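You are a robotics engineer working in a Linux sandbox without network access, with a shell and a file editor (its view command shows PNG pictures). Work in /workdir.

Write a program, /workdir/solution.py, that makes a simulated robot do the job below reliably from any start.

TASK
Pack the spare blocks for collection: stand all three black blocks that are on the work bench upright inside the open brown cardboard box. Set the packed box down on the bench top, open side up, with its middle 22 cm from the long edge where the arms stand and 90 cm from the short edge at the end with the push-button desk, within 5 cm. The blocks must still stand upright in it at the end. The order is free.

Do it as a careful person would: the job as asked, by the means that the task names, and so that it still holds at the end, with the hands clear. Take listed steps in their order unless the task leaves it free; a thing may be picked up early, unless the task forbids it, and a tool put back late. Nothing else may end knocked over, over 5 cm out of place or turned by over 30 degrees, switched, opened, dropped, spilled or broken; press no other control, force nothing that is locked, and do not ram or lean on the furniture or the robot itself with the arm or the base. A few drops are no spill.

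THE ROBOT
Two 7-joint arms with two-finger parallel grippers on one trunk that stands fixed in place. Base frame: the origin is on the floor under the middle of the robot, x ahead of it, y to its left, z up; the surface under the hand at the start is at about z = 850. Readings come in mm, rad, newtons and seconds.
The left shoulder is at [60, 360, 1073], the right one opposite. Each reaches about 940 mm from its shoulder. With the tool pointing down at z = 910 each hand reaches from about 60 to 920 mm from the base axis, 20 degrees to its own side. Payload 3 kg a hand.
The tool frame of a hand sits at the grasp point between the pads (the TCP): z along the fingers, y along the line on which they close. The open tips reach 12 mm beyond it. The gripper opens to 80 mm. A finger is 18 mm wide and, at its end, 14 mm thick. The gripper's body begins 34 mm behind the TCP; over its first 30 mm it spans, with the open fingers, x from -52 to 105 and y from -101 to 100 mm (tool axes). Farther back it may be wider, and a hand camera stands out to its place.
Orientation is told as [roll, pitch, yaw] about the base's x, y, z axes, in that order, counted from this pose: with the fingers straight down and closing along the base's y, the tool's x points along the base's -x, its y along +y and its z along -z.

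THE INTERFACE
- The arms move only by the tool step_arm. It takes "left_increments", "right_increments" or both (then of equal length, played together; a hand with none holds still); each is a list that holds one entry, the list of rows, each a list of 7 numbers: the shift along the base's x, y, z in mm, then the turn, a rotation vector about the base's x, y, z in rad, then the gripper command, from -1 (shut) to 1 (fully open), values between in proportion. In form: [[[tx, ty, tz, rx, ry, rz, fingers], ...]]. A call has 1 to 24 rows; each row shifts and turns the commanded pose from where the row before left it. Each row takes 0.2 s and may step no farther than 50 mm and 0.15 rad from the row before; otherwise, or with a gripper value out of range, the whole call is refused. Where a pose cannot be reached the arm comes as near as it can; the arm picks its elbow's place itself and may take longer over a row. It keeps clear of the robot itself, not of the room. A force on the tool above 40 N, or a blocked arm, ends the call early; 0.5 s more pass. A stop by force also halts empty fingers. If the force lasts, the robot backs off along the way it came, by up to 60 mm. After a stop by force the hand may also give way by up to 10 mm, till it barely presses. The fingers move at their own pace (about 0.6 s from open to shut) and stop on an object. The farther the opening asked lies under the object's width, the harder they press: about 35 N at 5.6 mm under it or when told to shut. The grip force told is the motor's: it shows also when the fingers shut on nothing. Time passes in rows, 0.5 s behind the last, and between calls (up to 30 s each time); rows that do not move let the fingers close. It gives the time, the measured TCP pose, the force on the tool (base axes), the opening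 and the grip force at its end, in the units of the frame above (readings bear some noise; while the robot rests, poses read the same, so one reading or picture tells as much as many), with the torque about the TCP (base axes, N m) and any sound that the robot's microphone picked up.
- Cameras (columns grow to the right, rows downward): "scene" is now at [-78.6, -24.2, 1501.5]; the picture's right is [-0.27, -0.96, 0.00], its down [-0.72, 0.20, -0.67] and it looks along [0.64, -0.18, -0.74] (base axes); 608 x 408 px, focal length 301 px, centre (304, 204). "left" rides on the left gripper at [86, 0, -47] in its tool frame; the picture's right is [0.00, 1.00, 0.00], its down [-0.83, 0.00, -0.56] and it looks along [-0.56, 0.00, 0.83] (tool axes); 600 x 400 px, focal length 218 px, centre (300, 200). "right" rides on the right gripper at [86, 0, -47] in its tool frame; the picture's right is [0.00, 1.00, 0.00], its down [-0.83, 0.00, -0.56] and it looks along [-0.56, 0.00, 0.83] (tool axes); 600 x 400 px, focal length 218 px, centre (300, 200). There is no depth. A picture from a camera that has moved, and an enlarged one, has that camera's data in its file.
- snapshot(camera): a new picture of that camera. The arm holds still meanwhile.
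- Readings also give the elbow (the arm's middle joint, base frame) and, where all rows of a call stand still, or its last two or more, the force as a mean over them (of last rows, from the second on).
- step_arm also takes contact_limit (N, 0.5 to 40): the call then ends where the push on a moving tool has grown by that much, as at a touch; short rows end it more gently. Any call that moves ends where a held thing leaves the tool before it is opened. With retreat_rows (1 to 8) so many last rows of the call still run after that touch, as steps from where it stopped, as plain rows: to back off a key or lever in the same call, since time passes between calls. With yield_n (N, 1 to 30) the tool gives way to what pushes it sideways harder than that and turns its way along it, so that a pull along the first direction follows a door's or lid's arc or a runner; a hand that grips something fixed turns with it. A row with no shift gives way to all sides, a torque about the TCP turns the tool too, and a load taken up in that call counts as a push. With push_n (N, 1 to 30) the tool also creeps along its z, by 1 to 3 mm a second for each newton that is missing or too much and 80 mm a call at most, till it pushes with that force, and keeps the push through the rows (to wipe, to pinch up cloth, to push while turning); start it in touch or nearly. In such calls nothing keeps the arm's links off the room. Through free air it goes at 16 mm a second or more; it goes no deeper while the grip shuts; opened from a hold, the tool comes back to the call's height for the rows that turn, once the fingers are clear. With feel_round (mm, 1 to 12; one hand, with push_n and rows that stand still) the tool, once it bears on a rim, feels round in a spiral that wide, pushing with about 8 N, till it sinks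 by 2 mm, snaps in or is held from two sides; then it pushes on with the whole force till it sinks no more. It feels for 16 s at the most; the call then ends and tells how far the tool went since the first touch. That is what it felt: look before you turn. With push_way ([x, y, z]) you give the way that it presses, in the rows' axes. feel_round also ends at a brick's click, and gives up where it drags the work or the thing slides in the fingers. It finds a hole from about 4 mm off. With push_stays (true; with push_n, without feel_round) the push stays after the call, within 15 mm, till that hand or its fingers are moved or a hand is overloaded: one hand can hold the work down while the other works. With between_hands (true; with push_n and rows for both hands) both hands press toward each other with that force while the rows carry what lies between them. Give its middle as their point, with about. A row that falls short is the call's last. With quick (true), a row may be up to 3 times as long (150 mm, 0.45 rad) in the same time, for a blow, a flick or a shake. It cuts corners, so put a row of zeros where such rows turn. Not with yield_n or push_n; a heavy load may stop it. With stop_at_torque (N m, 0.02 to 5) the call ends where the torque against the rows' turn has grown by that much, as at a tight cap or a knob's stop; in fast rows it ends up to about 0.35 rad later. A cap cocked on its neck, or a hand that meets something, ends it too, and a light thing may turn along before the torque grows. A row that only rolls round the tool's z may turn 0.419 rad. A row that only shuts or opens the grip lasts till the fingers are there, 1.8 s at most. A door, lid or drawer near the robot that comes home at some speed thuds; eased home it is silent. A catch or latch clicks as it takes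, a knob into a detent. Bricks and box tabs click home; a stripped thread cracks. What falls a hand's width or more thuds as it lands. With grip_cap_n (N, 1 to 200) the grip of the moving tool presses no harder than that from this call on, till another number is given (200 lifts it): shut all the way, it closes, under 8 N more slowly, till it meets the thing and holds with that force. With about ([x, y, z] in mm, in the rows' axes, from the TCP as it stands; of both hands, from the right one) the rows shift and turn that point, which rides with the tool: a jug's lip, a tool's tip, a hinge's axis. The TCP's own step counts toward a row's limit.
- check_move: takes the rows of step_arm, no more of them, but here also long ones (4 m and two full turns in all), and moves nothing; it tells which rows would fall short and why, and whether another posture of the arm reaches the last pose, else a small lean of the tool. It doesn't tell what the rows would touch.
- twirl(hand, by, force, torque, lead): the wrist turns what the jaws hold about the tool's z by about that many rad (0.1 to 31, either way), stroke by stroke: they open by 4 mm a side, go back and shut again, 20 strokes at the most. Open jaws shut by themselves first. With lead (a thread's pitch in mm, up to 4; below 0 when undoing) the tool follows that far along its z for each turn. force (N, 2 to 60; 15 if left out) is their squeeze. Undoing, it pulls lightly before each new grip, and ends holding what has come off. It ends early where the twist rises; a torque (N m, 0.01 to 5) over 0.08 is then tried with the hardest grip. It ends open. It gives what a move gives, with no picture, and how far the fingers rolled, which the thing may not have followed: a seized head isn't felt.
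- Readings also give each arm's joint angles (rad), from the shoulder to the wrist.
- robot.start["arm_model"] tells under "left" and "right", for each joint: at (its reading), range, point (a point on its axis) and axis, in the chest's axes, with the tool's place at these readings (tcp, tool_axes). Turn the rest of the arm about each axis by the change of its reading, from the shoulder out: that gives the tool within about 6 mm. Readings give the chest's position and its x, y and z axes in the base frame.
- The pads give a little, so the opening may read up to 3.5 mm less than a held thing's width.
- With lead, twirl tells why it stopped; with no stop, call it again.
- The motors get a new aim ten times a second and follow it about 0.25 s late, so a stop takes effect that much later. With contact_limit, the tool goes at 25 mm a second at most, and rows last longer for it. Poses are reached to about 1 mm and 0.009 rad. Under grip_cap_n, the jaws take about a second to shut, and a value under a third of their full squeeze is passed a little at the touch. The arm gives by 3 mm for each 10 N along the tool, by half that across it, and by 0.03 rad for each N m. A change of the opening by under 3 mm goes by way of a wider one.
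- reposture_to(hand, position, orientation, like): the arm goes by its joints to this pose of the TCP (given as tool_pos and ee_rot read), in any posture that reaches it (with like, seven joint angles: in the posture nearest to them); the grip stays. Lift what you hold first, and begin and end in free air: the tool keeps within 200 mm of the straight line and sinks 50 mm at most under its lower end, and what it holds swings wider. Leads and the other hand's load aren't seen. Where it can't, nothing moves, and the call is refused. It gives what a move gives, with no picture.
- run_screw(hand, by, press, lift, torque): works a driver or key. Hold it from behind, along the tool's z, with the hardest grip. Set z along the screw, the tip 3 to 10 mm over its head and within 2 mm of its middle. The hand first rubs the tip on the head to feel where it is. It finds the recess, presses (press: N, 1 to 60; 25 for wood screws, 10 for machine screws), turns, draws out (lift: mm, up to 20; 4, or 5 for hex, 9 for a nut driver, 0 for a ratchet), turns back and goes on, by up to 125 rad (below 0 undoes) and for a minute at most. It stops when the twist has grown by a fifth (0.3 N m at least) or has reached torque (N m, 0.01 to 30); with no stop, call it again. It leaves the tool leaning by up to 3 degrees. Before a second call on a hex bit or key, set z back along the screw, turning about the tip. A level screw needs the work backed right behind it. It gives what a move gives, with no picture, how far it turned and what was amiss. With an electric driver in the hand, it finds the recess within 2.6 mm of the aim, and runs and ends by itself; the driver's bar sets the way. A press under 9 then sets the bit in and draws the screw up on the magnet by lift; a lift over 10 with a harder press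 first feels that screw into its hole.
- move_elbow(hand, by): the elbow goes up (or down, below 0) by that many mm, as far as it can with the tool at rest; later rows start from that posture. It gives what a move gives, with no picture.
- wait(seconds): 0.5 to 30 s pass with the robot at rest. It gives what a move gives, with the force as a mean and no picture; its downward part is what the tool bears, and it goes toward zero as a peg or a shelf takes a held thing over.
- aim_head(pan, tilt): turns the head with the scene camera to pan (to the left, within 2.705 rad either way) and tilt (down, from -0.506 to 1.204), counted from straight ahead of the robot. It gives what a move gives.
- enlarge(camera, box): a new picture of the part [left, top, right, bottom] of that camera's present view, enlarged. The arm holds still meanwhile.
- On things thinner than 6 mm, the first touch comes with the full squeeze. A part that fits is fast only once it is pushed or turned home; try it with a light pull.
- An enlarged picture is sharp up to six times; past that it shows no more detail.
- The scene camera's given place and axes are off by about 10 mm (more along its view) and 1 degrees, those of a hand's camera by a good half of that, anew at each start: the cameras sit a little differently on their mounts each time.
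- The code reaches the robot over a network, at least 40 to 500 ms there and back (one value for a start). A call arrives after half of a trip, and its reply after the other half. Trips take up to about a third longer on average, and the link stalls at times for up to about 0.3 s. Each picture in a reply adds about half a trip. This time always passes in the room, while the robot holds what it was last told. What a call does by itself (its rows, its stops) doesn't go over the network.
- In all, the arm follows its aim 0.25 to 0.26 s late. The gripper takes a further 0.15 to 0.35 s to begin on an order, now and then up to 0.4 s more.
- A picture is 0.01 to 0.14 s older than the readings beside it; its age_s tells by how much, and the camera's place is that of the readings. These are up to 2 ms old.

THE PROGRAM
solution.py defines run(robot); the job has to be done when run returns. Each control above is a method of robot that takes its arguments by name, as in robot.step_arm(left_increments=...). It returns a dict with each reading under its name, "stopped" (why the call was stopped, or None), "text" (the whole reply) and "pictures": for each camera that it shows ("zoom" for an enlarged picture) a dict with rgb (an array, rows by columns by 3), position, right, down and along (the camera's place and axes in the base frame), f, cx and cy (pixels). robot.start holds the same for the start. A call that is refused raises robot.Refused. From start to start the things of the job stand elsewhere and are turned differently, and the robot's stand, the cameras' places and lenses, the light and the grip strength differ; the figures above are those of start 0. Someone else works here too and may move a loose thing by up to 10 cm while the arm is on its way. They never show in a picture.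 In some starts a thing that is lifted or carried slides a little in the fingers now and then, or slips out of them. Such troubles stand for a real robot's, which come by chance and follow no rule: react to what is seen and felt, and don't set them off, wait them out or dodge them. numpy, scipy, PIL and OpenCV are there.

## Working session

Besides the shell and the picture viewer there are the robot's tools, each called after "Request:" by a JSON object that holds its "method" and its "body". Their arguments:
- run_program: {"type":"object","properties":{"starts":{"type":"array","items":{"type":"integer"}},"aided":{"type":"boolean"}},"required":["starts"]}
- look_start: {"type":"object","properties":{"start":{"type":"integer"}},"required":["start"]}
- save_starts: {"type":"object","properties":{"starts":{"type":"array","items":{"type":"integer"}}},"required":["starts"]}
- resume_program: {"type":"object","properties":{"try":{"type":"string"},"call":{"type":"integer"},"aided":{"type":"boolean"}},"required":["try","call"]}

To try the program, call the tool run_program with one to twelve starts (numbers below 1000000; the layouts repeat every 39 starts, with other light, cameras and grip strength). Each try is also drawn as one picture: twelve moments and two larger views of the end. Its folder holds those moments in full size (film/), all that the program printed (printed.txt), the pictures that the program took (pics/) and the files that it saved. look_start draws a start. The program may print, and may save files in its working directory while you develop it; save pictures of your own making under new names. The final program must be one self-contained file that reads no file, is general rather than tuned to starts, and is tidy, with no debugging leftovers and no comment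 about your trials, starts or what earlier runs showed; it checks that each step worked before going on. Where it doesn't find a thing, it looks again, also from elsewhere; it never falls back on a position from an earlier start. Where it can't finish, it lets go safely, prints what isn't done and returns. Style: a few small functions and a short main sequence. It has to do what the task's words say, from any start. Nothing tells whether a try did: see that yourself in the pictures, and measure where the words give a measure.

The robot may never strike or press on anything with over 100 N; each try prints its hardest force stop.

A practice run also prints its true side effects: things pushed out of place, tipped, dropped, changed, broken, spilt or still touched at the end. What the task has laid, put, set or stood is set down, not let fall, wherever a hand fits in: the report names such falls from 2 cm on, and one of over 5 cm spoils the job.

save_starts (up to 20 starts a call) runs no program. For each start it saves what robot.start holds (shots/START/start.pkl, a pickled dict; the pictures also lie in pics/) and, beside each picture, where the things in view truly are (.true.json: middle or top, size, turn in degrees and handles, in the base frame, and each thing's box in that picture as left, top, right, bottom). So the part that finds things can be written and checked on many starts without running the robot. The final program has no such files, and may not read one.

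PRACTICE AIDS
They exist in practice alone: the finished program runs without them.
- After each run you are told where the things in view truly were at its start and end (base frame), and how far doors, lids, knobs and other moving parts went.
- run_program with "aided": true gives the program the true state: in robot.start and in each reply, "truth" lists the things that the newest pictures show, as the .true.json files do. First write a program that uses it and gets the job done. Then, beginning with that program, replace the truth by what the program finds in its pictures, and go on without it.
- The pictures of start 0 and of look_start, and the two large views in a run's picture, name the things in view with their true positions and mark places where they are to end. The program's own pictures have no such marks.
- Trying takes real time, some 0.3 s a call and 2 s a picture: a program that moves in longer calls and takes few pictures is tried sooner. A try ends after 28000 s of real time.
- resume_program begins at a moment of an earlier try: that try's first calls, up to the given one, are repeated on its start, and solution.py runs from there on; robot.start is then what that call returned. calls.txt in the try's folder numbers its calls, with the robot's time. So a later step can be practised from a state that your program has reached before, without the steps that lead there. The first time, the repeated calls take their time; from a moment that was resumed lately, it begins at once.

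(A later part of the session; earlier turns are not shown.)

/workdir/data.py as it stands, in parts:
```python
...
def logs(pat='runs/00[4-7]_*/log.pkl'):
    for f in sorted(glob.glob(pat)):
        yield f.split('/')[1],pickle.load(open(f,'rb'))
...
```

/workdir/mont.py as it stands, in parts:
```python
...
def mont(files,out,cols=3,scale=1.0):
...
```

View /workdir/v/m.png

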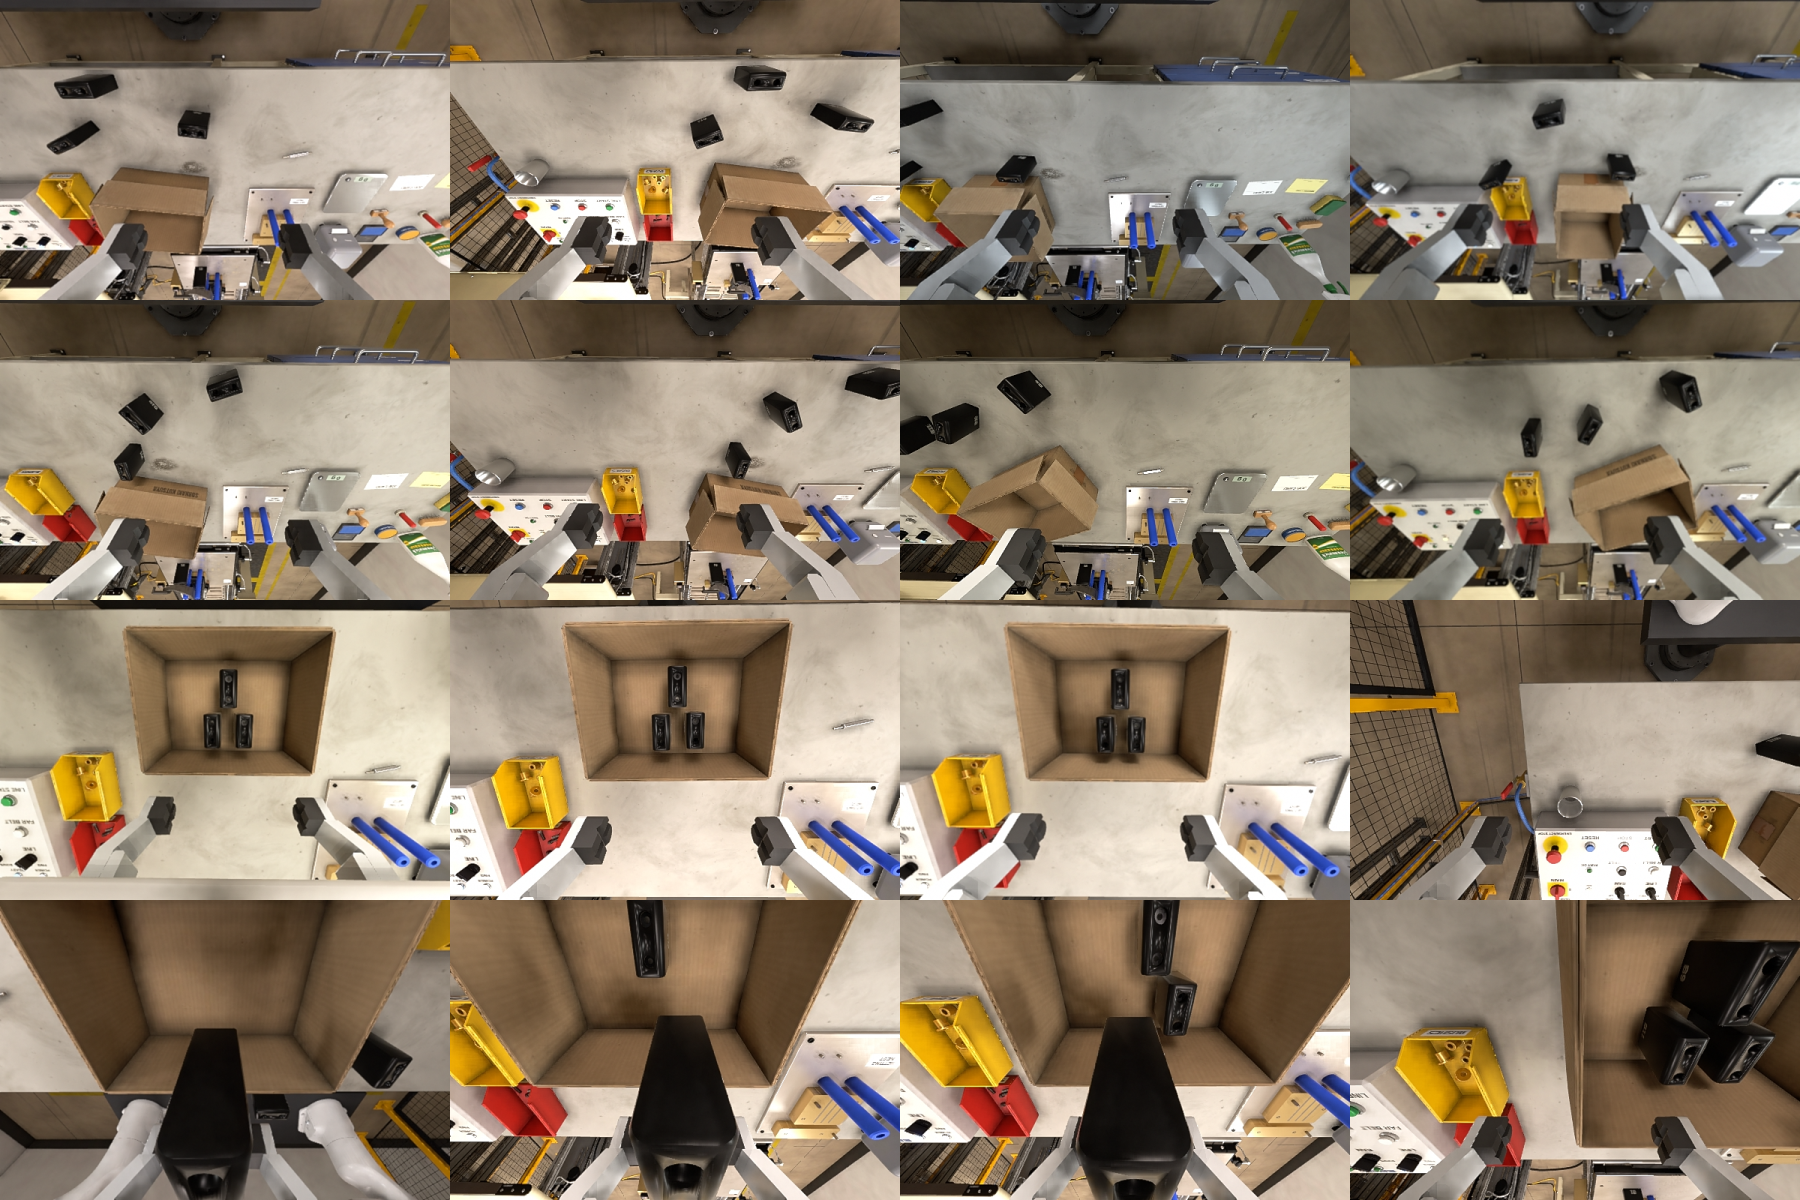

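```bash
cd /workdir && ls -la && cat aided.py
```

```text
total 80
drwxr-xr-x  7 agent agent  4096 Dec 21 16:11 .
drwxr-xr-x 22 root  root   4096 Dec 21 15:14 ..
-rw-r--r--  1 agent agent 11838 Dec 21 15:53 aided.py
-rw-r--r--  1 agent agent  2646 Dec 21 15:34 cal.py
-rw-r--r--  1 agent agent   402 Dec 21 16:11 data.py
-rw-r--r--  1 agent agent  1707 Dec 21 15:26 lib0.py
-rw-r--r--  1 agent agent  2446 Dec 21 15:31 lib1.py
-rw-r--r--  1 agent agent   614 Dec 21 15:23 mont.py
drwxr-xr-x  2 agent agent  4096 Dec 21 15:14 pics
drwxr-xr-x 17 agent agent  4096 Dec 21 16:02 runs
drwxr-xr-x 28 agent agent  4096 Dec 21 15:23 shots
-rw-r--r--  1 agent agent 13027 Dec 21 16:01 solution.py
drwxr-xr-x  3 agent agent  4096 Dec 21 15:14 start0
-rw-r--r--  1 agent agent   693 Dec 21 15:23 summ.py
drwxr-xr-x  2 agent agent  4096 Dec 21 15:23 v
import itertools, pickle
import numpy as np
from scipy.spatial.transform import Rotation
SIDE={'left':1,'right':-1}
BENCH=850.
def turn(a): return np.array([[np.cos(a),-np.sin(a)],[np.sin(a),np.cos(a)]])
def wrap(a,period=2*np.pi): return (a+period/2)%period-period/2
def axes(p): return Rotation.from_euler('xyz',p[3:]).as_matrix()@np.diag([-1.,1,-1])
class Solid:
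    def __init__(s,xy,yaw,size,foot=BENCH): s.xy=np.array(xy,float); s.yaw=yaw; s.size=np.array(size,float); s.foot=foot; s.top=foot+size[2]
    def at(s,u,v): return s.xy+turn(s.yaw)@[u,v]
    def gap(s,P):
        d=np.abs((np.asarray(P)[...,:2]-s.xy)@turn(s.yaw))-s.size[:2]/2
        return np.linalg.norm(np.maximum(d,0),axis=-1)
    def __repr__(s): return f'<{s.xy.round()} {np.degrees(s.yaw):.0f} {s.size}>'
def wrist(h,p,yaw): return wrap(SIDE[h]*(yaw-np.arctan2(p[1]-360*SIDE[h],p[0]-60))+0.785)
def pose(h,xy,z,yaw=0.,pitch=0.):
    return np.array([xy[0],xy[1],z,0,pitch,np.arctan2(xy[1]-360*SIDE[h],xy[0]-60)+SIDE[h]*(wrist(h,xy,yaw)-0.785)])
def span(h,p): return np.linalg.norm(p[:3]-207*axes(p)[:,2]-[60,360*SIDE[h],1073])
def reach(h,p): return 310<span(h,p)<780 and abs(wrist(h,p,p[5]))<2.65
def grid(*r): return np.array(list(itertools.product(*[np.linspace(a,b,int(abs(b-a)/15)+2) for a,b in r])))
def handpts(p,w=80):
    P=np.vstack([grid((-30,30),(-101,101),(-34,-100)),grid((-52,105),(-22,22),(-34,-80)),grid((-9,9),(w/2,w/2+20),(12,-34)),grid((-9,9),(-w/2,-w/2-20),(12,-34))])
    return p[:3]+P@axes(p).T
def clear(P,obs,m): return all(((o.gap(P)+(o.size[0]>300)*np.clip(0.15*(P[:,2]-910),0,12)>m)|(P[:,2]>o.top+8)).all() for o in obs)
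class Slip(Exception): pass
class Bot:
    def __init__(s,robot): s.r=robot; s.last=robot.start; s.grip={'left':1,'right':1}; s.log=[]; s.n=0; s.aim={h:s.pose(h) for h in SIDE}; s.hold=None
    def pose(s,h):
        p,e=s.last[h+'_tool_pos'],s.last[h+'_ee_rot']; q=pose(h,p,p[2],e[2],e[1]); q[3]=e[0]; return q
    def call(s,name,**k):
        r=getattr(s.r,name)(**k); s.n+=1
        if 'left_tool_pos' in r: s.last=r
        if s.hold and name=='step_arm':
            h=s.hold; p=s.pose(h); T=solids(r['truth'],'black block')
            if T:
                n=min(T,key=lambda o:np.linalg.norm(o.xy-p[:2])); v=np.r_[((n.xy-p[:2])@turn(p[5])).round(),round(p[2]-n.foot),n.tilt]
                if s.v is not None and np.abs(v-s.v).max()>2.5: print('   SLIDE',s.v,'->',v,'dt',round(r['time_s']-s.t0,1),'z',round(p[2]),'w',r[h+'_gripper_width'],'F',r[h+'_force'])
                s.v=v
        if r['stopped'] and 'as much as was asked' in r['stopped']: return r
        extra=[l for l in r['text'].split('\n') if not l.startswith(('left','right','chest','head','time_s','Picture'))]
        if r['stopped'] or (extra and name!='snapshot'): print('  !!',s.n,s.last['time_s'],r['stopped'],extra,[s.last[h+'_tool_pos'] for h in SIDE],[s.last[h+'_gripper_width'] for h in SIDE])
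        return r
    def move(s,paths,step=45,**k):
        P={h:np.vstack([s.aim[h],v]) for h,v in paths.items()}
        cost=np.max([np.maximum(np.linalg.norm(np.diff(p[:,:3],axis=0),axis=1)/step,np.linalg.norm(np.diff(p[:,3:],axis=0),axis=1)/0.135) for p in P.values()],axis=0)
        at=np.r_[0,np.cumsum(cost+1e-6)]; w=np.r_[0.5,np.ones(int(at[-1])),0.5,0]; t=np.cumsum(w)/w.sum()*at[-1]
        for i in range(0,len(t),24):
            rows={}
            for h,p in P.items():
                Q=np.vstack([s.aim[h],np.array([np.interp(t[i:i+24],at,c) for c in p.T]).T]); s.aim[h]=Q[-1]; R=Rotation.from_euler('xyz',Q[:,3:])
                rows[h+'_increments']=[np.c_[np.diff(Q[:,:3],axis=0),(R[1:]*R[:-1].inv()).as_rotvec(),np.full(len(Q)-1,s.grip[h])].tolist()]
            r=s.call('step_arm',**rows,**k)
            if r['stopped']:
                for h in P: s.aim[h]=s.pose(h)
                if any(s.grip[h]<0 and r[h+'_gripper_width']<6 for h in paths) or 'left the' in r['stopped'] or 'slip' in r['stopped']: raise Slip()
                return r['stopped']
        for h,p in P.items():
            e=s.pose(h)-p[-1]
            if np.linalg.norm(e[:3])>6 or np.abs(e[3:]).max()>0.03: print('  short',h,p[-1].round(2),e.round(2),r[h+'_joint angles'])
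    def jaws(s,hs,w):
        for h in hs: s.grip[h]=w/40-1
        r=s.call('step_arm',**{h+'_increments':[[[0,0,0,0,0,0,s.grip[h]]]] for h in hs}); return [r[h+'_gripper_width'] for h in hs]
    def snap(s,c,tag):
        r=s.call('snapshot',camera=c); s.log.append(dict(cam=c,tag=tag,pic=r['pictures'][c],truth=r.get('truth'),pose=s.pose(c) if c!='scene' else None,width=s.last.get(c+'_gripper_width'))); return r['truth']
def lifted(p,z): return np.r_[p[:2],z,p[3:]]
def solids(T,name):
    out={}
    for t in T:
        if t['name']==name:
            o=Solid(t['centre'][:2],np.radians(t['yaw']),t['size'],t['foot_top_z'][0]); o.tilt=t['tilt']; out[tuple(t['centre'])]=o
    return list(out.values())
def rest(h): return pose(h,(330,500*SIDE[h]),1250)
def other(h): return 'left' if h=='right' else 'right'
def survey(b):
    b.move({h:[lifted(b.pose(h),max(b.pose(h)[2],1130)),pose(h,(330,240*SIDE[h]),1250)] for h in SIDE})
    T=b.snap('left','over')+b.snap('right','over')
    return solids(T,'open cardboard box')[0],solids(T,'black block')
def go(b,h,p):
    b.move({h:[p],other(h):[rest(other(h))]})
def grasps(blk,obs,straight):
    out=[]
    for h,k,pitch in itertools.product(SIDE,range(4),(0,0.4,-0.4)):
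        p=pose(h,blk.xy,blk.top-20,blk.yaw+k*np.pi/2,pitch)
        if straight and (k%2 or pitch): continue
        if reach(h,p) and reach(h,lifted(p,1120)) and clear(handpts(p),obs,10): out.append((k%2*1000+abs(pitch)*1000+span(h,p)+30*abs(wrist(h,p,p[5])),h,p))
    return [o[1:] for o in sorted(out,key=lambda o:o[0])]
def pick(b,h,p,blk):
    go(b,h,lifted(p,1080)); b.move({h:[lifted(p,p[2]+65)]})
    n=min(solids(b.snap(h,'hover'),'black block'),key=lambda o:np.linalg.norm(o.xy-blk.xy),default=None)
    if n is None or np.linalg.norm(n.xy-blk.xy)>5: print('MOVED',blk,n,b.last['time_s']); return False
    if b.move({h:[p]},contact_limit=6): return False
    w=b.jaws([h],0)[0]; print('grip',h,w,b.last[h+'_finger_force'],'t',b.last['time_s'])
    b.snap(h,'held'); b.hold=h; b.v=None; b.t0=b.last['time_s']; b.call('step_arm',**{h+'_increments':[[[0,0,0,0,0,0,-1]]]})
    return w>30
def held(b,h):
    T=solids(b.snap(h,'held'),'black block'); p=b.pose(h)
    n=min(T,key=lambda o:np.linalg.norm(o.xy-p[:2])); print('   held',((n.xy-p[:2])@turn(p[5])).round(),round(p[2]-n.foot),n.tilt,b.last[h+'_gripper_width'],'t',b.last['time_s']) if 0 else None
def put(b,h,p):
    s=b.move({h:[lifted(p,p[2]-6)]},contact_limit=4); print('   put',round(b.pose(h)[2]-p[2],1),b.last[h+'_force'],'t',b.last['time_s']); b.hold=None
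    b.jaws([h],b.last[h+'_gripper_width']+10); b.move({h:[lifted(b.pose(h),p[2]+45)]},step=15); b.move({h:[lifted(p,1100)]}); b.jaws([h],80)
def carry(b,hs,box,way):
    def P(h,o,z): u,v,a=hs[h]; return pose(h,o.at(u,v),z,o.yaw+a)
    if len(hs)==1: h=list(hs)[0]; go(b,h,P(h,box,1060))
    else: b.move({h:[P(h,box,1060)] for h in hs})
    for h in hs: n=solids(b.snap(h,'wall'),'open cardboard box')[0]
    if np.linalg.norm(n.xy-box.xy)>6: print('BOX MOVED',box,n); return
    if b.move({h:[P(h,box,984)] for h in hs},contact_limit=6): return
    for h in hs: print('box grip',b.jaws([h],0),[b.last[k+'_force'] for k in hs],'t',b.last['time_s'])
    b.move({h:[P(h,box,1012)] for h in hs},step=8); print('box up',[(b.last[k+'_force'][2],b.last[k+'_gripper_width']) for k in hs])
    b.move({h:[P(h,o,1012) for o in way] for h in hs},step=20)
    n=solids(b.snap(h,'boxheld'),'open cardboard box')[0]; print('box there',n.foot,n.tilt,[(b.last[k+'_force'][2],b.last[k+'_gripper_width']) for k in hs])
    b.move({h:[P(h,way[-1],980)] for h in hs},contact_limit=5); print('box down',[(b.pose(h)[2],b.last[h+'_force'],b.last[h+'_gripper_width']) for h in hs]); b.jaws(list(hs),50); b.move({h:[P(h,way[-1],1060)] for h in hs}); b.jaws(list(hs),80)
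def job(b):
    b.move({h:[lifted(b.pose(h),1200),pose(h,(400,700*SIDE[h]),1230,0,0.3)] for h in SIDE})
    T=b.snap('left','corner')+b.snap('right','corner')+b.r.start['truth']
    be=[t for t in T if t['name']=='work bench'][0]; goal=np.array(be['top'][:2])-200
    place=np.array([580,goal[1]])
    for it in range(14):
      try:
        box,blocks=survey(b); None
        if any(k.tilt>5 for k in blocks): print('FALLEN',box,blocks,[(k.tilt,k.foot) for k in blocks]); b.move({'right':[pose('right',box.xy+[60,0],1200,0,0.35)],'left':[rest('left')]}); b.snap('right','top'); return
        out=[k for k in blocks if box.gap(k.xy)>0]
        if not out:
            if np.linalg.norm(box.xy-goal)<15:
                go(b,'right',pose('right',box.xy+[60,0],1200,0,0.35)); b.snap('right','top'); print('DONE'); return
            box.yaw=np.pi/2+wrap(box.yaw-np.pi/2,np.pi)
            carry(b,{'left':(157,0,-np.pi/2),'right':(-157,0,-np.pi/2)},box,[Solid(goal,np.pi/2,box.size)]); continue
        d=wrap(np.pi/2-box.yaw,np.pi)
        way=[box]
        if np.linalg.norm(box.xy-place)>30 or abs(d)>0.3:
            way=[Solid(box.xy+t*(place-box.xy),box.yaw,box.size) for t in np.linspace(0,1,6)]+[Solid(place,box.yaw+t*d,box.size) for t in np.linspace(0.1,1,10)]
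        bad=[k for k in out if (len(way)>1 and min(o.gap(k.xy) for o in way)<62) or not grasps(k,[way[-1]]+[o for o in out if o is not k],True)]
        if bad:
            cand=[(k,g) for k in sorted(bad,key=lambda k:-abs(k.xy[1]-place[1])) for g in grasps(k,[box]+[o for o in out if o is not k],False)[:1]]
            k,(h,p)=cand[0]; rest_=[o for o in out if o is not k]
            best=None
            for x,y in itertools.product(goal[0]+np.array([-110,-70,-30]),np.arange(-700,700,20)):
                q=pose(h,(x,y),p[2],0 if abs(wrap(p[5]-k.yaw,np.pi))<0.5 else -SIDE[h]*np.pi/2,p[4])
                if 350<span(h,q)<650 and min(o.gap(q) for o in way)>130 and all(o.gap(q)>90 for o in rest_):
                    line=np.linspace(p,q,30)
                    z=max([45]+[o.top-BENCH+25 for o in rest_ if o.gap(line).min()<60]+[185]*int(box.gap(line).min()<box.gap(p)-5 and box.gap(line).min()<130))
                    c=np.linalg.norm(q[:2]-p[:2])+2*z
                    if best is None or c<best[0]: best=c,q,z
            _,q,z=best; print('park',k,h,z)
            if pick(b,h,p,k):
                b.move({h:[lifted(p,p[2]+z)]},step=30); b.move({h:[lifted(q,p[2]+z)]},step=35); held(b,h)
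                if z>50: b.move({h:[lifted(q,p[2]+45)]})
                put(b,h,q)
            else: b.jaws([h],80)
        elif len(way)>1:
            opts=[]
            for h,v,a in itertools.product(SIDE,(-117,117),(0,np.pi)):
                ps=[pose(h,o.at(0,v),1060,o.yaw+a) for o in way]
                if max(abs(wrist(h,q,q[5])) for q in ps)<2.6: opts.append((max(span(h,q) for q in ps)+10*abs(wrist(h,ps[-1],ps[-1][5])),h,v,a))
            c,h,v,a=min(opts); print('box by',h,v,a,c)
            carry(b,{h:(0,v,a)},box,way[1:])
        else:
            box.yaw=np.pi/2+wrap(box.yaw-np.pi/2,np.pi)
            k=out[0]; h,p=grasps(k,[box]+out[1:],True)[0]
            t=min(SIDE,key=lambda t:span(t,pose(t,box.xy,1170,0,0.2))); go(b,t,pose(t,box.xy+[10,0],1170,0,0.2)); b.snap(t,'top')
            u,v,a=[(0,42,np.pi/2),(33,-42,-np.pi/2),(-33,-42,-np.pi/2)][3-len(out)]
            q=pose(h,box.at(u,v),p[2]+6,box.yaw+a); print('pack',k,h)
            if pick(b,h,p,k):
                b.move({h:[lifted(p,1118)]}); held(b,h); b.move({h:[lifted(q,1118)]},step=40); held(b,h); put(b,h,q)
            else: b.jaws([h],80)
      except Slip:
        print('SLIP',b.last['time_s']); b.hold=None; b.jaws(list(SIDE),80)
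def run(robot):
    np.set_printoptions(suppress=True); b=Bot(robot)
    try: job(b)
    finally: print(' '*1500); pickle.dump(b.log,open('log.pkl','wb'))
```

```bash
cd /workdir && cat data.py mont.py cal.py && ls runs runs/007_start1 && cat shots/0/pics/*left*.true.json | head -80
```

```text
import pickle,glob,json,numpy as np
def logs(pat='runs/00[4-7]_*/log.pkl'):
    for f in sorted(glob.glob(pat)):
        yield f.split('/')[1],pickle.load(open(f,'rb'))
def shots():
    for i in range(26):
        s=pickle.load(open(f'shots/{i}/start.pkl','rb'))
        for c in ('left','right'):
            yield i,c,s['pictures'][c],json.load(open(f'shots/{i}/pics/000_{c}.true.json'))['things'],s
import sys,cv2,numpy as np
def mont(files,out,cols=3,scale=1.0):
    ims=[cv2.imread(f) if isinstance(f,str) else f for f in files]
    h=max(i.shape[0] for i in ims);w=max(i.shape[1] for i in ims)
    rows=(len(ims)+cols-1)//cols
    M=np.zeros((rows*h,cols*w,3),np.uint8)
    for k,i in enumerate(ims):
        M[k//cols*h:k//cols*h+i.shape[0],k%cols*w:k%cols*w+i.shape[1]]=i
    if scale!=1: M=cv2.resize(M,None,fx=scale,fy=scale,interpolation=cv2.INTER_AREA if scale<1 else cv2.INTER_CUBIC)
    cv2.imwrite(out,M)
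if __name__=='__main__':
    mont(sys.argv[4:],sys.argv[1],int(sys.argv[2]),float(sys.argv[3]))
import numpy as np, cv2, pickle, itertools, time, sys
from scipy.spatial.transform import Rotation as Rot
from scipy.optimize import least_squares
class View:
    def __init__(s,pic,mount=np.zeros(6)):
        s.rgb=pic['rgb']; s.f=pic['f']; s.c=np.array([pic['cx'],pic['cy']])-0.5
        A=np.c_[pic['right'],pic['down'],pic['along']]
        s.pos=pic['position']+A@mount[:3]; s.A=A@Rot.from_rotvec(mount[3:]).as_matrix()
    def project(s,P):
        q=(np.asarray(P,float)-s.pos)@s.A
        return q[...,:2]/np.maximum(q[...,2:],1)*s.f+s.c
    def rays(s,uv):
        d=(np.asarray(uv,float)-s.c)/s.f
        d=np.concatenate([d,np.ones(d.shape[:-1]+(1,))],-1)@s.A.T
        return d/np.linalg.norm(d,axis=-1,keepdims=True)
    def onto(s,uv,z):
        d=s.rays(uv); return s.pos+d*((z-s.pos[2])/d[...,2:])
def calibrate(pics,verbose=True):
    sift=cv2.SIFT_create(contrastThreshold=0.01)
    feats=[]
    for p in pics:
        g=cv2.cvtColor(p['rgb'],cv2.COLOR_RGB2GRAY)
        k,d=sift.detectAndCompute(g,None); feats.append((np.array([x.pt for x in k])-0.25,d))
    pairs=[]
    for i,j in itertools.combinations(range(len(pics)),2):
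        m=[(a.queryIdx,a.trainIdx) for a,b in cv2.BFMatcher().knnMatch(feats[i][1],feats[j][1],k=2) if a.distance<0.75*b.distance]
        m=np.array(m).reshape(-1,2); a,b=feats[i][0][m[:,0]],feats[j][0][m[:,1]]
        keep=np.linalg.norm(a-b,axis=1)>5
        pairs.append((i,j,a[keep],b[keep]))
    def gaps(mount):
        V=[View(p,mount) for p in pics]; out=[]
        for i,j,a,b in pairs:
            ra,rb=V[i].rays(a),V[j].rays(b); t=V[j].pos-V[i].pos
            na,nb=np.cross(t,ra),np.cross(t,rb)
            out.append(V[i].f*np.sum(na*rb,1)/np.sqrt(np.sum(na**2+nb**2,1)))
        return np.concatenate(out)
    m=np.zeros(6); sc=np.r_[5,5,5,.01,.01,.01]
    for gate,soft in ((15,3),(4,1),(1.5,0.4)):
        use=np.abs(gaps(m))<gate
        r=least_squares(lambda x:np.r_[gaps(x*sc)[use],0.3*x],m/sc,loss='cauchy',f_scale=soft); m=r.x*sc
    g=gaps(m)
    if verbose:
        cov=np.linalg.inv(r.jac.T@r.jac)*0.4**2
        print([len(p[2]) for p in pairs],'inl',use.sum(),len(g),'med',np.median(np.abs(g[use])).round(2),'mount',m[:3].round(1),np.degrees(m[3:]).round(2),'sd',(np.sqrt(np.diag(cov))*sc*np.r_[1,1,1,57,57,57]).round(2))
    return m
if __name__=='__main__':
  for run in sys.argv[1:]:
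    L=pickle.load(open(run+'/log.pkl','rb'))
    for h in ('left','right'):
        pics=[l['pic'] for l in L if l['cam']==h and l['tag']=='survey']
        t=time.time(); m=calibrate(pics); print(time.time()-t)
        calibrate(pics[:3]); calibrate(pics[:4]); calibrate(pics[1:])
runs:
003_start0
004_start0
004_start24
005_start1
005_start25
006_start1
007_start1
007_start2
007_start25
007_start3
007_start4
007_start5
008_start1
008_start3
008_start4

runs/007_start1:
calls.txt
film
film.png
log.pkl
pics
printed.txt
solution.py
{"time_s": 0.0, "things": [{"name": "black block", "centre": [377.0, 217.0, 898.0], "size": [72.0, 36.0, 96.0], "yaw": 18.0, "tilt": 0, "foot_top_z": [850.0, 946.0], "box": [310, 0, 375, 53]}, {"name": "ship carton", "top": [751.0, 17.0, 856.0], "size": [301.0, 221.0], "yaw": -148.0}, {"name": "black block", "centre": [335.0, -4.0, 898.0], "size": [72.0, 36.0, 96.0], "yaw": 124.0, "tilt": 0, "foot_top_z": [850.0, 946.0]}, {"name": "black block", "centre": [428.0, -347.0, 898.0], "size": [72.0, 36.0, 96.0], "yaw": 17.0, "tilt": 0, "foot_top_z": [850.0, 946.0]}, {"name": "open cardboard box", "centre": [748.0, 18.0, 930.0], "size": [348.0, 267.0, 160.0], "yaw": -148.0, "tilt": 0, "foot_top_z": [850.0, 1010.0], "box": [8, 166, 311, 388]}, {"name": "work bench", "top": [710.0, 150.0, 850.0], "size": [2080.0, 800.0], "yaw": -90.0, "box": [0, 0, 600, 344]}, {"name": "pivot bush", "centre": [652.0, -392.0, 863.0], "size": [27.0, 27.0, 20.0], "yaw": -90.0, "tilt": 0, "foot_top_z": [853.0, 873.0]}, {"name": "plug gauge", "centre": [626.0, 416.0, 856.0], "size": [94.0, 12.0, 12.0], "yaw": -78.0, "tilt": 0, "foot_top_z": [850.0, 862.0], "box": [406, 200, 467, 214]}, {"name": "pivot bush", "centre": [678.0, -408.0, 863.0], "size": [27.0, 27.0, 20.0], "yaw":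 -50.0, "tilt": 0, "foot_top_z": [853.0, 873.0]}, {"name": "pivot bush", "centre": [648.0, -422.0, 863.0], "size": [27.0, 27.0, 20.0], "yaw": -70.0, "tilt": 0, "foot_top_z": [853.0, 873.0]}, {"name": "parts bin", "centre": [710.0, -420.0, 885.0], "size": [110.0, 170.0, 70.0], "yaw": -90.0, "tilt": 0, "foot_top_z": [850.0, 920.0], "box": [0, 231, 35, 295]}, {"name": "pivot bush", "centre": [677.0, -453.0, 864.0], "size": [27.0, 27.0, 20.0], "yaw": -76.0, "tilt": 104, "foot_top_z": [844.0, 883.0]}, {"name": "pivot bush", "centre": [724.0, -439.0, 864.0], "size": [27.0, 27.0, 20.0], "yaw": 34.0, "tilt": 104, "foot_top_z": [844.0, 883.0]}, {"name": "line start button", "centre": [725.0, -575.0, 943.0], "handles": [[725.0, -575.0, 947.0]], "moves": "slides", "axis": [0.0, 0.0, -1.0], "now": -0.0, "shut_open": [0.0, 4.0]}]}
```

```bash
cd /workdir && python3 -c "
from data import *
import cv2
from mont import mont
for n,L in logs():
    print(n,[(l['cam'][0],l['tag']) for l in L])
ims=[]
for n,L in logs('runs/007_*/log.pkl'):
    ims+=[l['pic']['rgb'][...,::-1] for l in L if l['tag']=='over'][:2]
mont(ims,'v/m.png',3,1)
"
```

```text
004_start0 [('l', 'survey'), ('r', 'survey'), ('l', 'survey'), ('r', 'survey'), ('l', 'survey'), ('r', 'survey'), ('l', 'survey'), ('r', 'survey'), ('l', 'survey'), ('r', 'survey'), ('s', 'survey'), ('l', 'box'), ('l', 'box'), ('l', 'box'), ('l', 'grip'), ('s', 'lift'), ('s', 'lift'), ('s', 'lift'), ('l', 'box')]
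004_start24 [('l', 'survey'), ('r', 'survey'), ('l', 'survey'), ('r', 'survey'), ('l', 'survey'), ('r', 'survey'), ('l', 'survey'), ('r', 'survey'), ('l', 'survey'), ('r', 'survey'), ('s', 'survey'), ('r', 'box'), ('r', 'box'), ('r', 'box'), ('r', 'grip'), ('s', 'lift'), ('s', 'lift'), ('s', 'lift'), ('r', 'box')]
005_start1 [('l', 'corner'), ('r', 'corner'), ('l', 'over'), ('r', 'over'), ('r', 'hover'), ('r', 'held'), ('r', 'held'), ('l', 'over'), ('r', 'over'), ('l', 'wall'), ('l', 'boxheld'), ('l', 'over'), ('r', 'over'), ('l', 'top'), ('l', 'hover'), ('l', 'held'), ('l', 'held'), ('l', 'held'), ('l', 'over'), ('r', 'over'), ('r', 'top'), ('r', 'hover'), ('r', 'held'), ('r', 'held'), ('r', 'held'), ('l', 'over'), ('r', 'over'), ('r', 'top'), ('r', 'hover'), ('r', 'held'), ('r', 'held'), ('r', 'held'), ('l', 'over'), ('r', 'over'), ('l', 'wall'), ('r', 'wall'), ('r', 'boxheld'), ('l', 'over'), ('r', 'over'), ('r', 'top')]
005_start25 [('l', 'corner'), ('r', 'corner'), ('l', 'over'), ('r', 'over'), ('r', 'hover'), ('r', 'held'), ('r', 'held'), ('l', 'over'), ('r', 'over')]
007_start1 [('l', 'corner'), ('r', 'corner'), ('l', 'over'), ('r', 'over'), ('r', 'hover'), ('r', 'held'), ('l', 'over'), ('r', 'over'), ('r', 'hover'), ('r', 'held'), ('r', 'held'), ('l', 'over'), ('r', 'over'), ('l', 'wall'), ('l', 'boxheld'), ('l', 'over'), ('r', 'over'), ('r', 'top'), ('l', 'hover'), ('l', 'held'), ('l', 'held'), ('l', 'held'), ('l', 'over'), ('r', 'over'), ('r', 'top'), ('r', 'hover'), ('r', 'held'), ('r', 'held'), ('r', 'held'), ('l', 'over'), ('r', 'over'), ('r', 'top'), ('r', 'hover'), ('r', 'held'), ('r', 'held'), ('r', 'held'), ('l', 'over'), ('r', 'over'), ('l', 'wall'), ('r', 'wall'), ('r', 'boxheld'), ('l', 'over'), ('r', 'over'), ('r', 'top')]
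007_start2 [('l', 'corner'), ('r', 'corner'), ('l', 'over'), ('r', 'over'), ('r', 'hover'), ('r', 'held'), ('r', 'held'), ('l', 'over'), ('r', 'over'), ('l', 'hover'), ('l', 'held'), ('l', 'held'), ('l', 'over'), ('r', 'over'), ('l', 'wall'), ('l', 'boxheld'), ('l', 'over'), ('r', 'over'), ('l', 'top'), ('l', 'hover'), ('l', 'held'), ('l', 'held'), ('l', 'held'), ('l', 'over'), ('r', 'over'), ('l', 'top'), ('r', 'hover'), ('r', 'held'), ('r', 'held'), ('r', 'held'), ('l', 'over'), ('r', 'over'), ('l', 'top'), ('r', 'hover'), ('r', 'held'), ('r', 'held'), ('r', 'held'), ('l', 'over'), ('r', 'over'), ('l', 'wall'), ('r', 'wall'), ('r', 'boxheld'), ('l', 'over'), ('r', 'over'), ('r', 'top')]
007_start25 [('l', 'corner'), ('r', 'corner'), ('l', 'over'), ('r', 'over'), ('r', 'hover'), ('r', 'held'), ('r', 'held'), ('l', 'over'), ('r', 'over'), ('r', 'hover'), ('r', 'held'), ('r', 'held')]
007_start3 [('l', 'corner'), ('r', 'corner'), ('l', 'over'), ('r', 'over'), ('l', 'hover'), ('l', 'held'), ('l', 'over'), ('r', 'over'), ('r', 'hover'), ('r', 'held'), ('l', 'over'), ('r', 'over'), ('r', 'hover'), ('r', 'held'), ('l', 'over'), ('r', 'over'), ('r', 'hover'), ('r', 'held'), ('l', 'over'), ('r', 'over'), ('r', 'top')]
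007_start4 [('l', 'corner'), ('r', 'corner'), ('l', 'over'), ('r', 'over'), ('r', 'hover'), ('r', 'held'), ('r', 'held'), ('l', 'over'), ('r', 'over'), ('l', 'hover'), ('l', 'held'), ('l', 'over'), ('r', 'over'), ('r', 'top')]
007_start5 [('l', 'corner'), ('r', 'corner'), ('l', 'over'), ('r', 'over'), ('r', 'hover'), ('r', 'held'), ('r', 'held'), ('l', 'over'), ('r', 'over'), ('l', 'hover'), ('l', 'held'), ('l', 'held'), ('l', 'over'), ('r', 'over'), ('r', 'wall'), ('r', 'boxheld'), ('l', 'over'), ('r', 'over'), ('r', 'top'), ('l', 'hover'), ('l', 'held'), ('l', 'held'), ('l', 'held'), ('l', 'over'), ('r', 'over'), ('r', 'top'), ('l', 'hover'), ('l', 'held'), ('l', 'held'), ('l', 'held'), ('l', 'over'), ('r', 'over'), ('r', 'top'), ('r', 'hover'), ('r', 'held'), ('r', 'held'), ('r', 'held'), ('l', 'over'), ('r', 'over'), ('l', 'wall'), ('r', 'wall'), ('r', 'boxheld'), ('l', 'over'), ('r', 'over'), ('r', 'top')]
```

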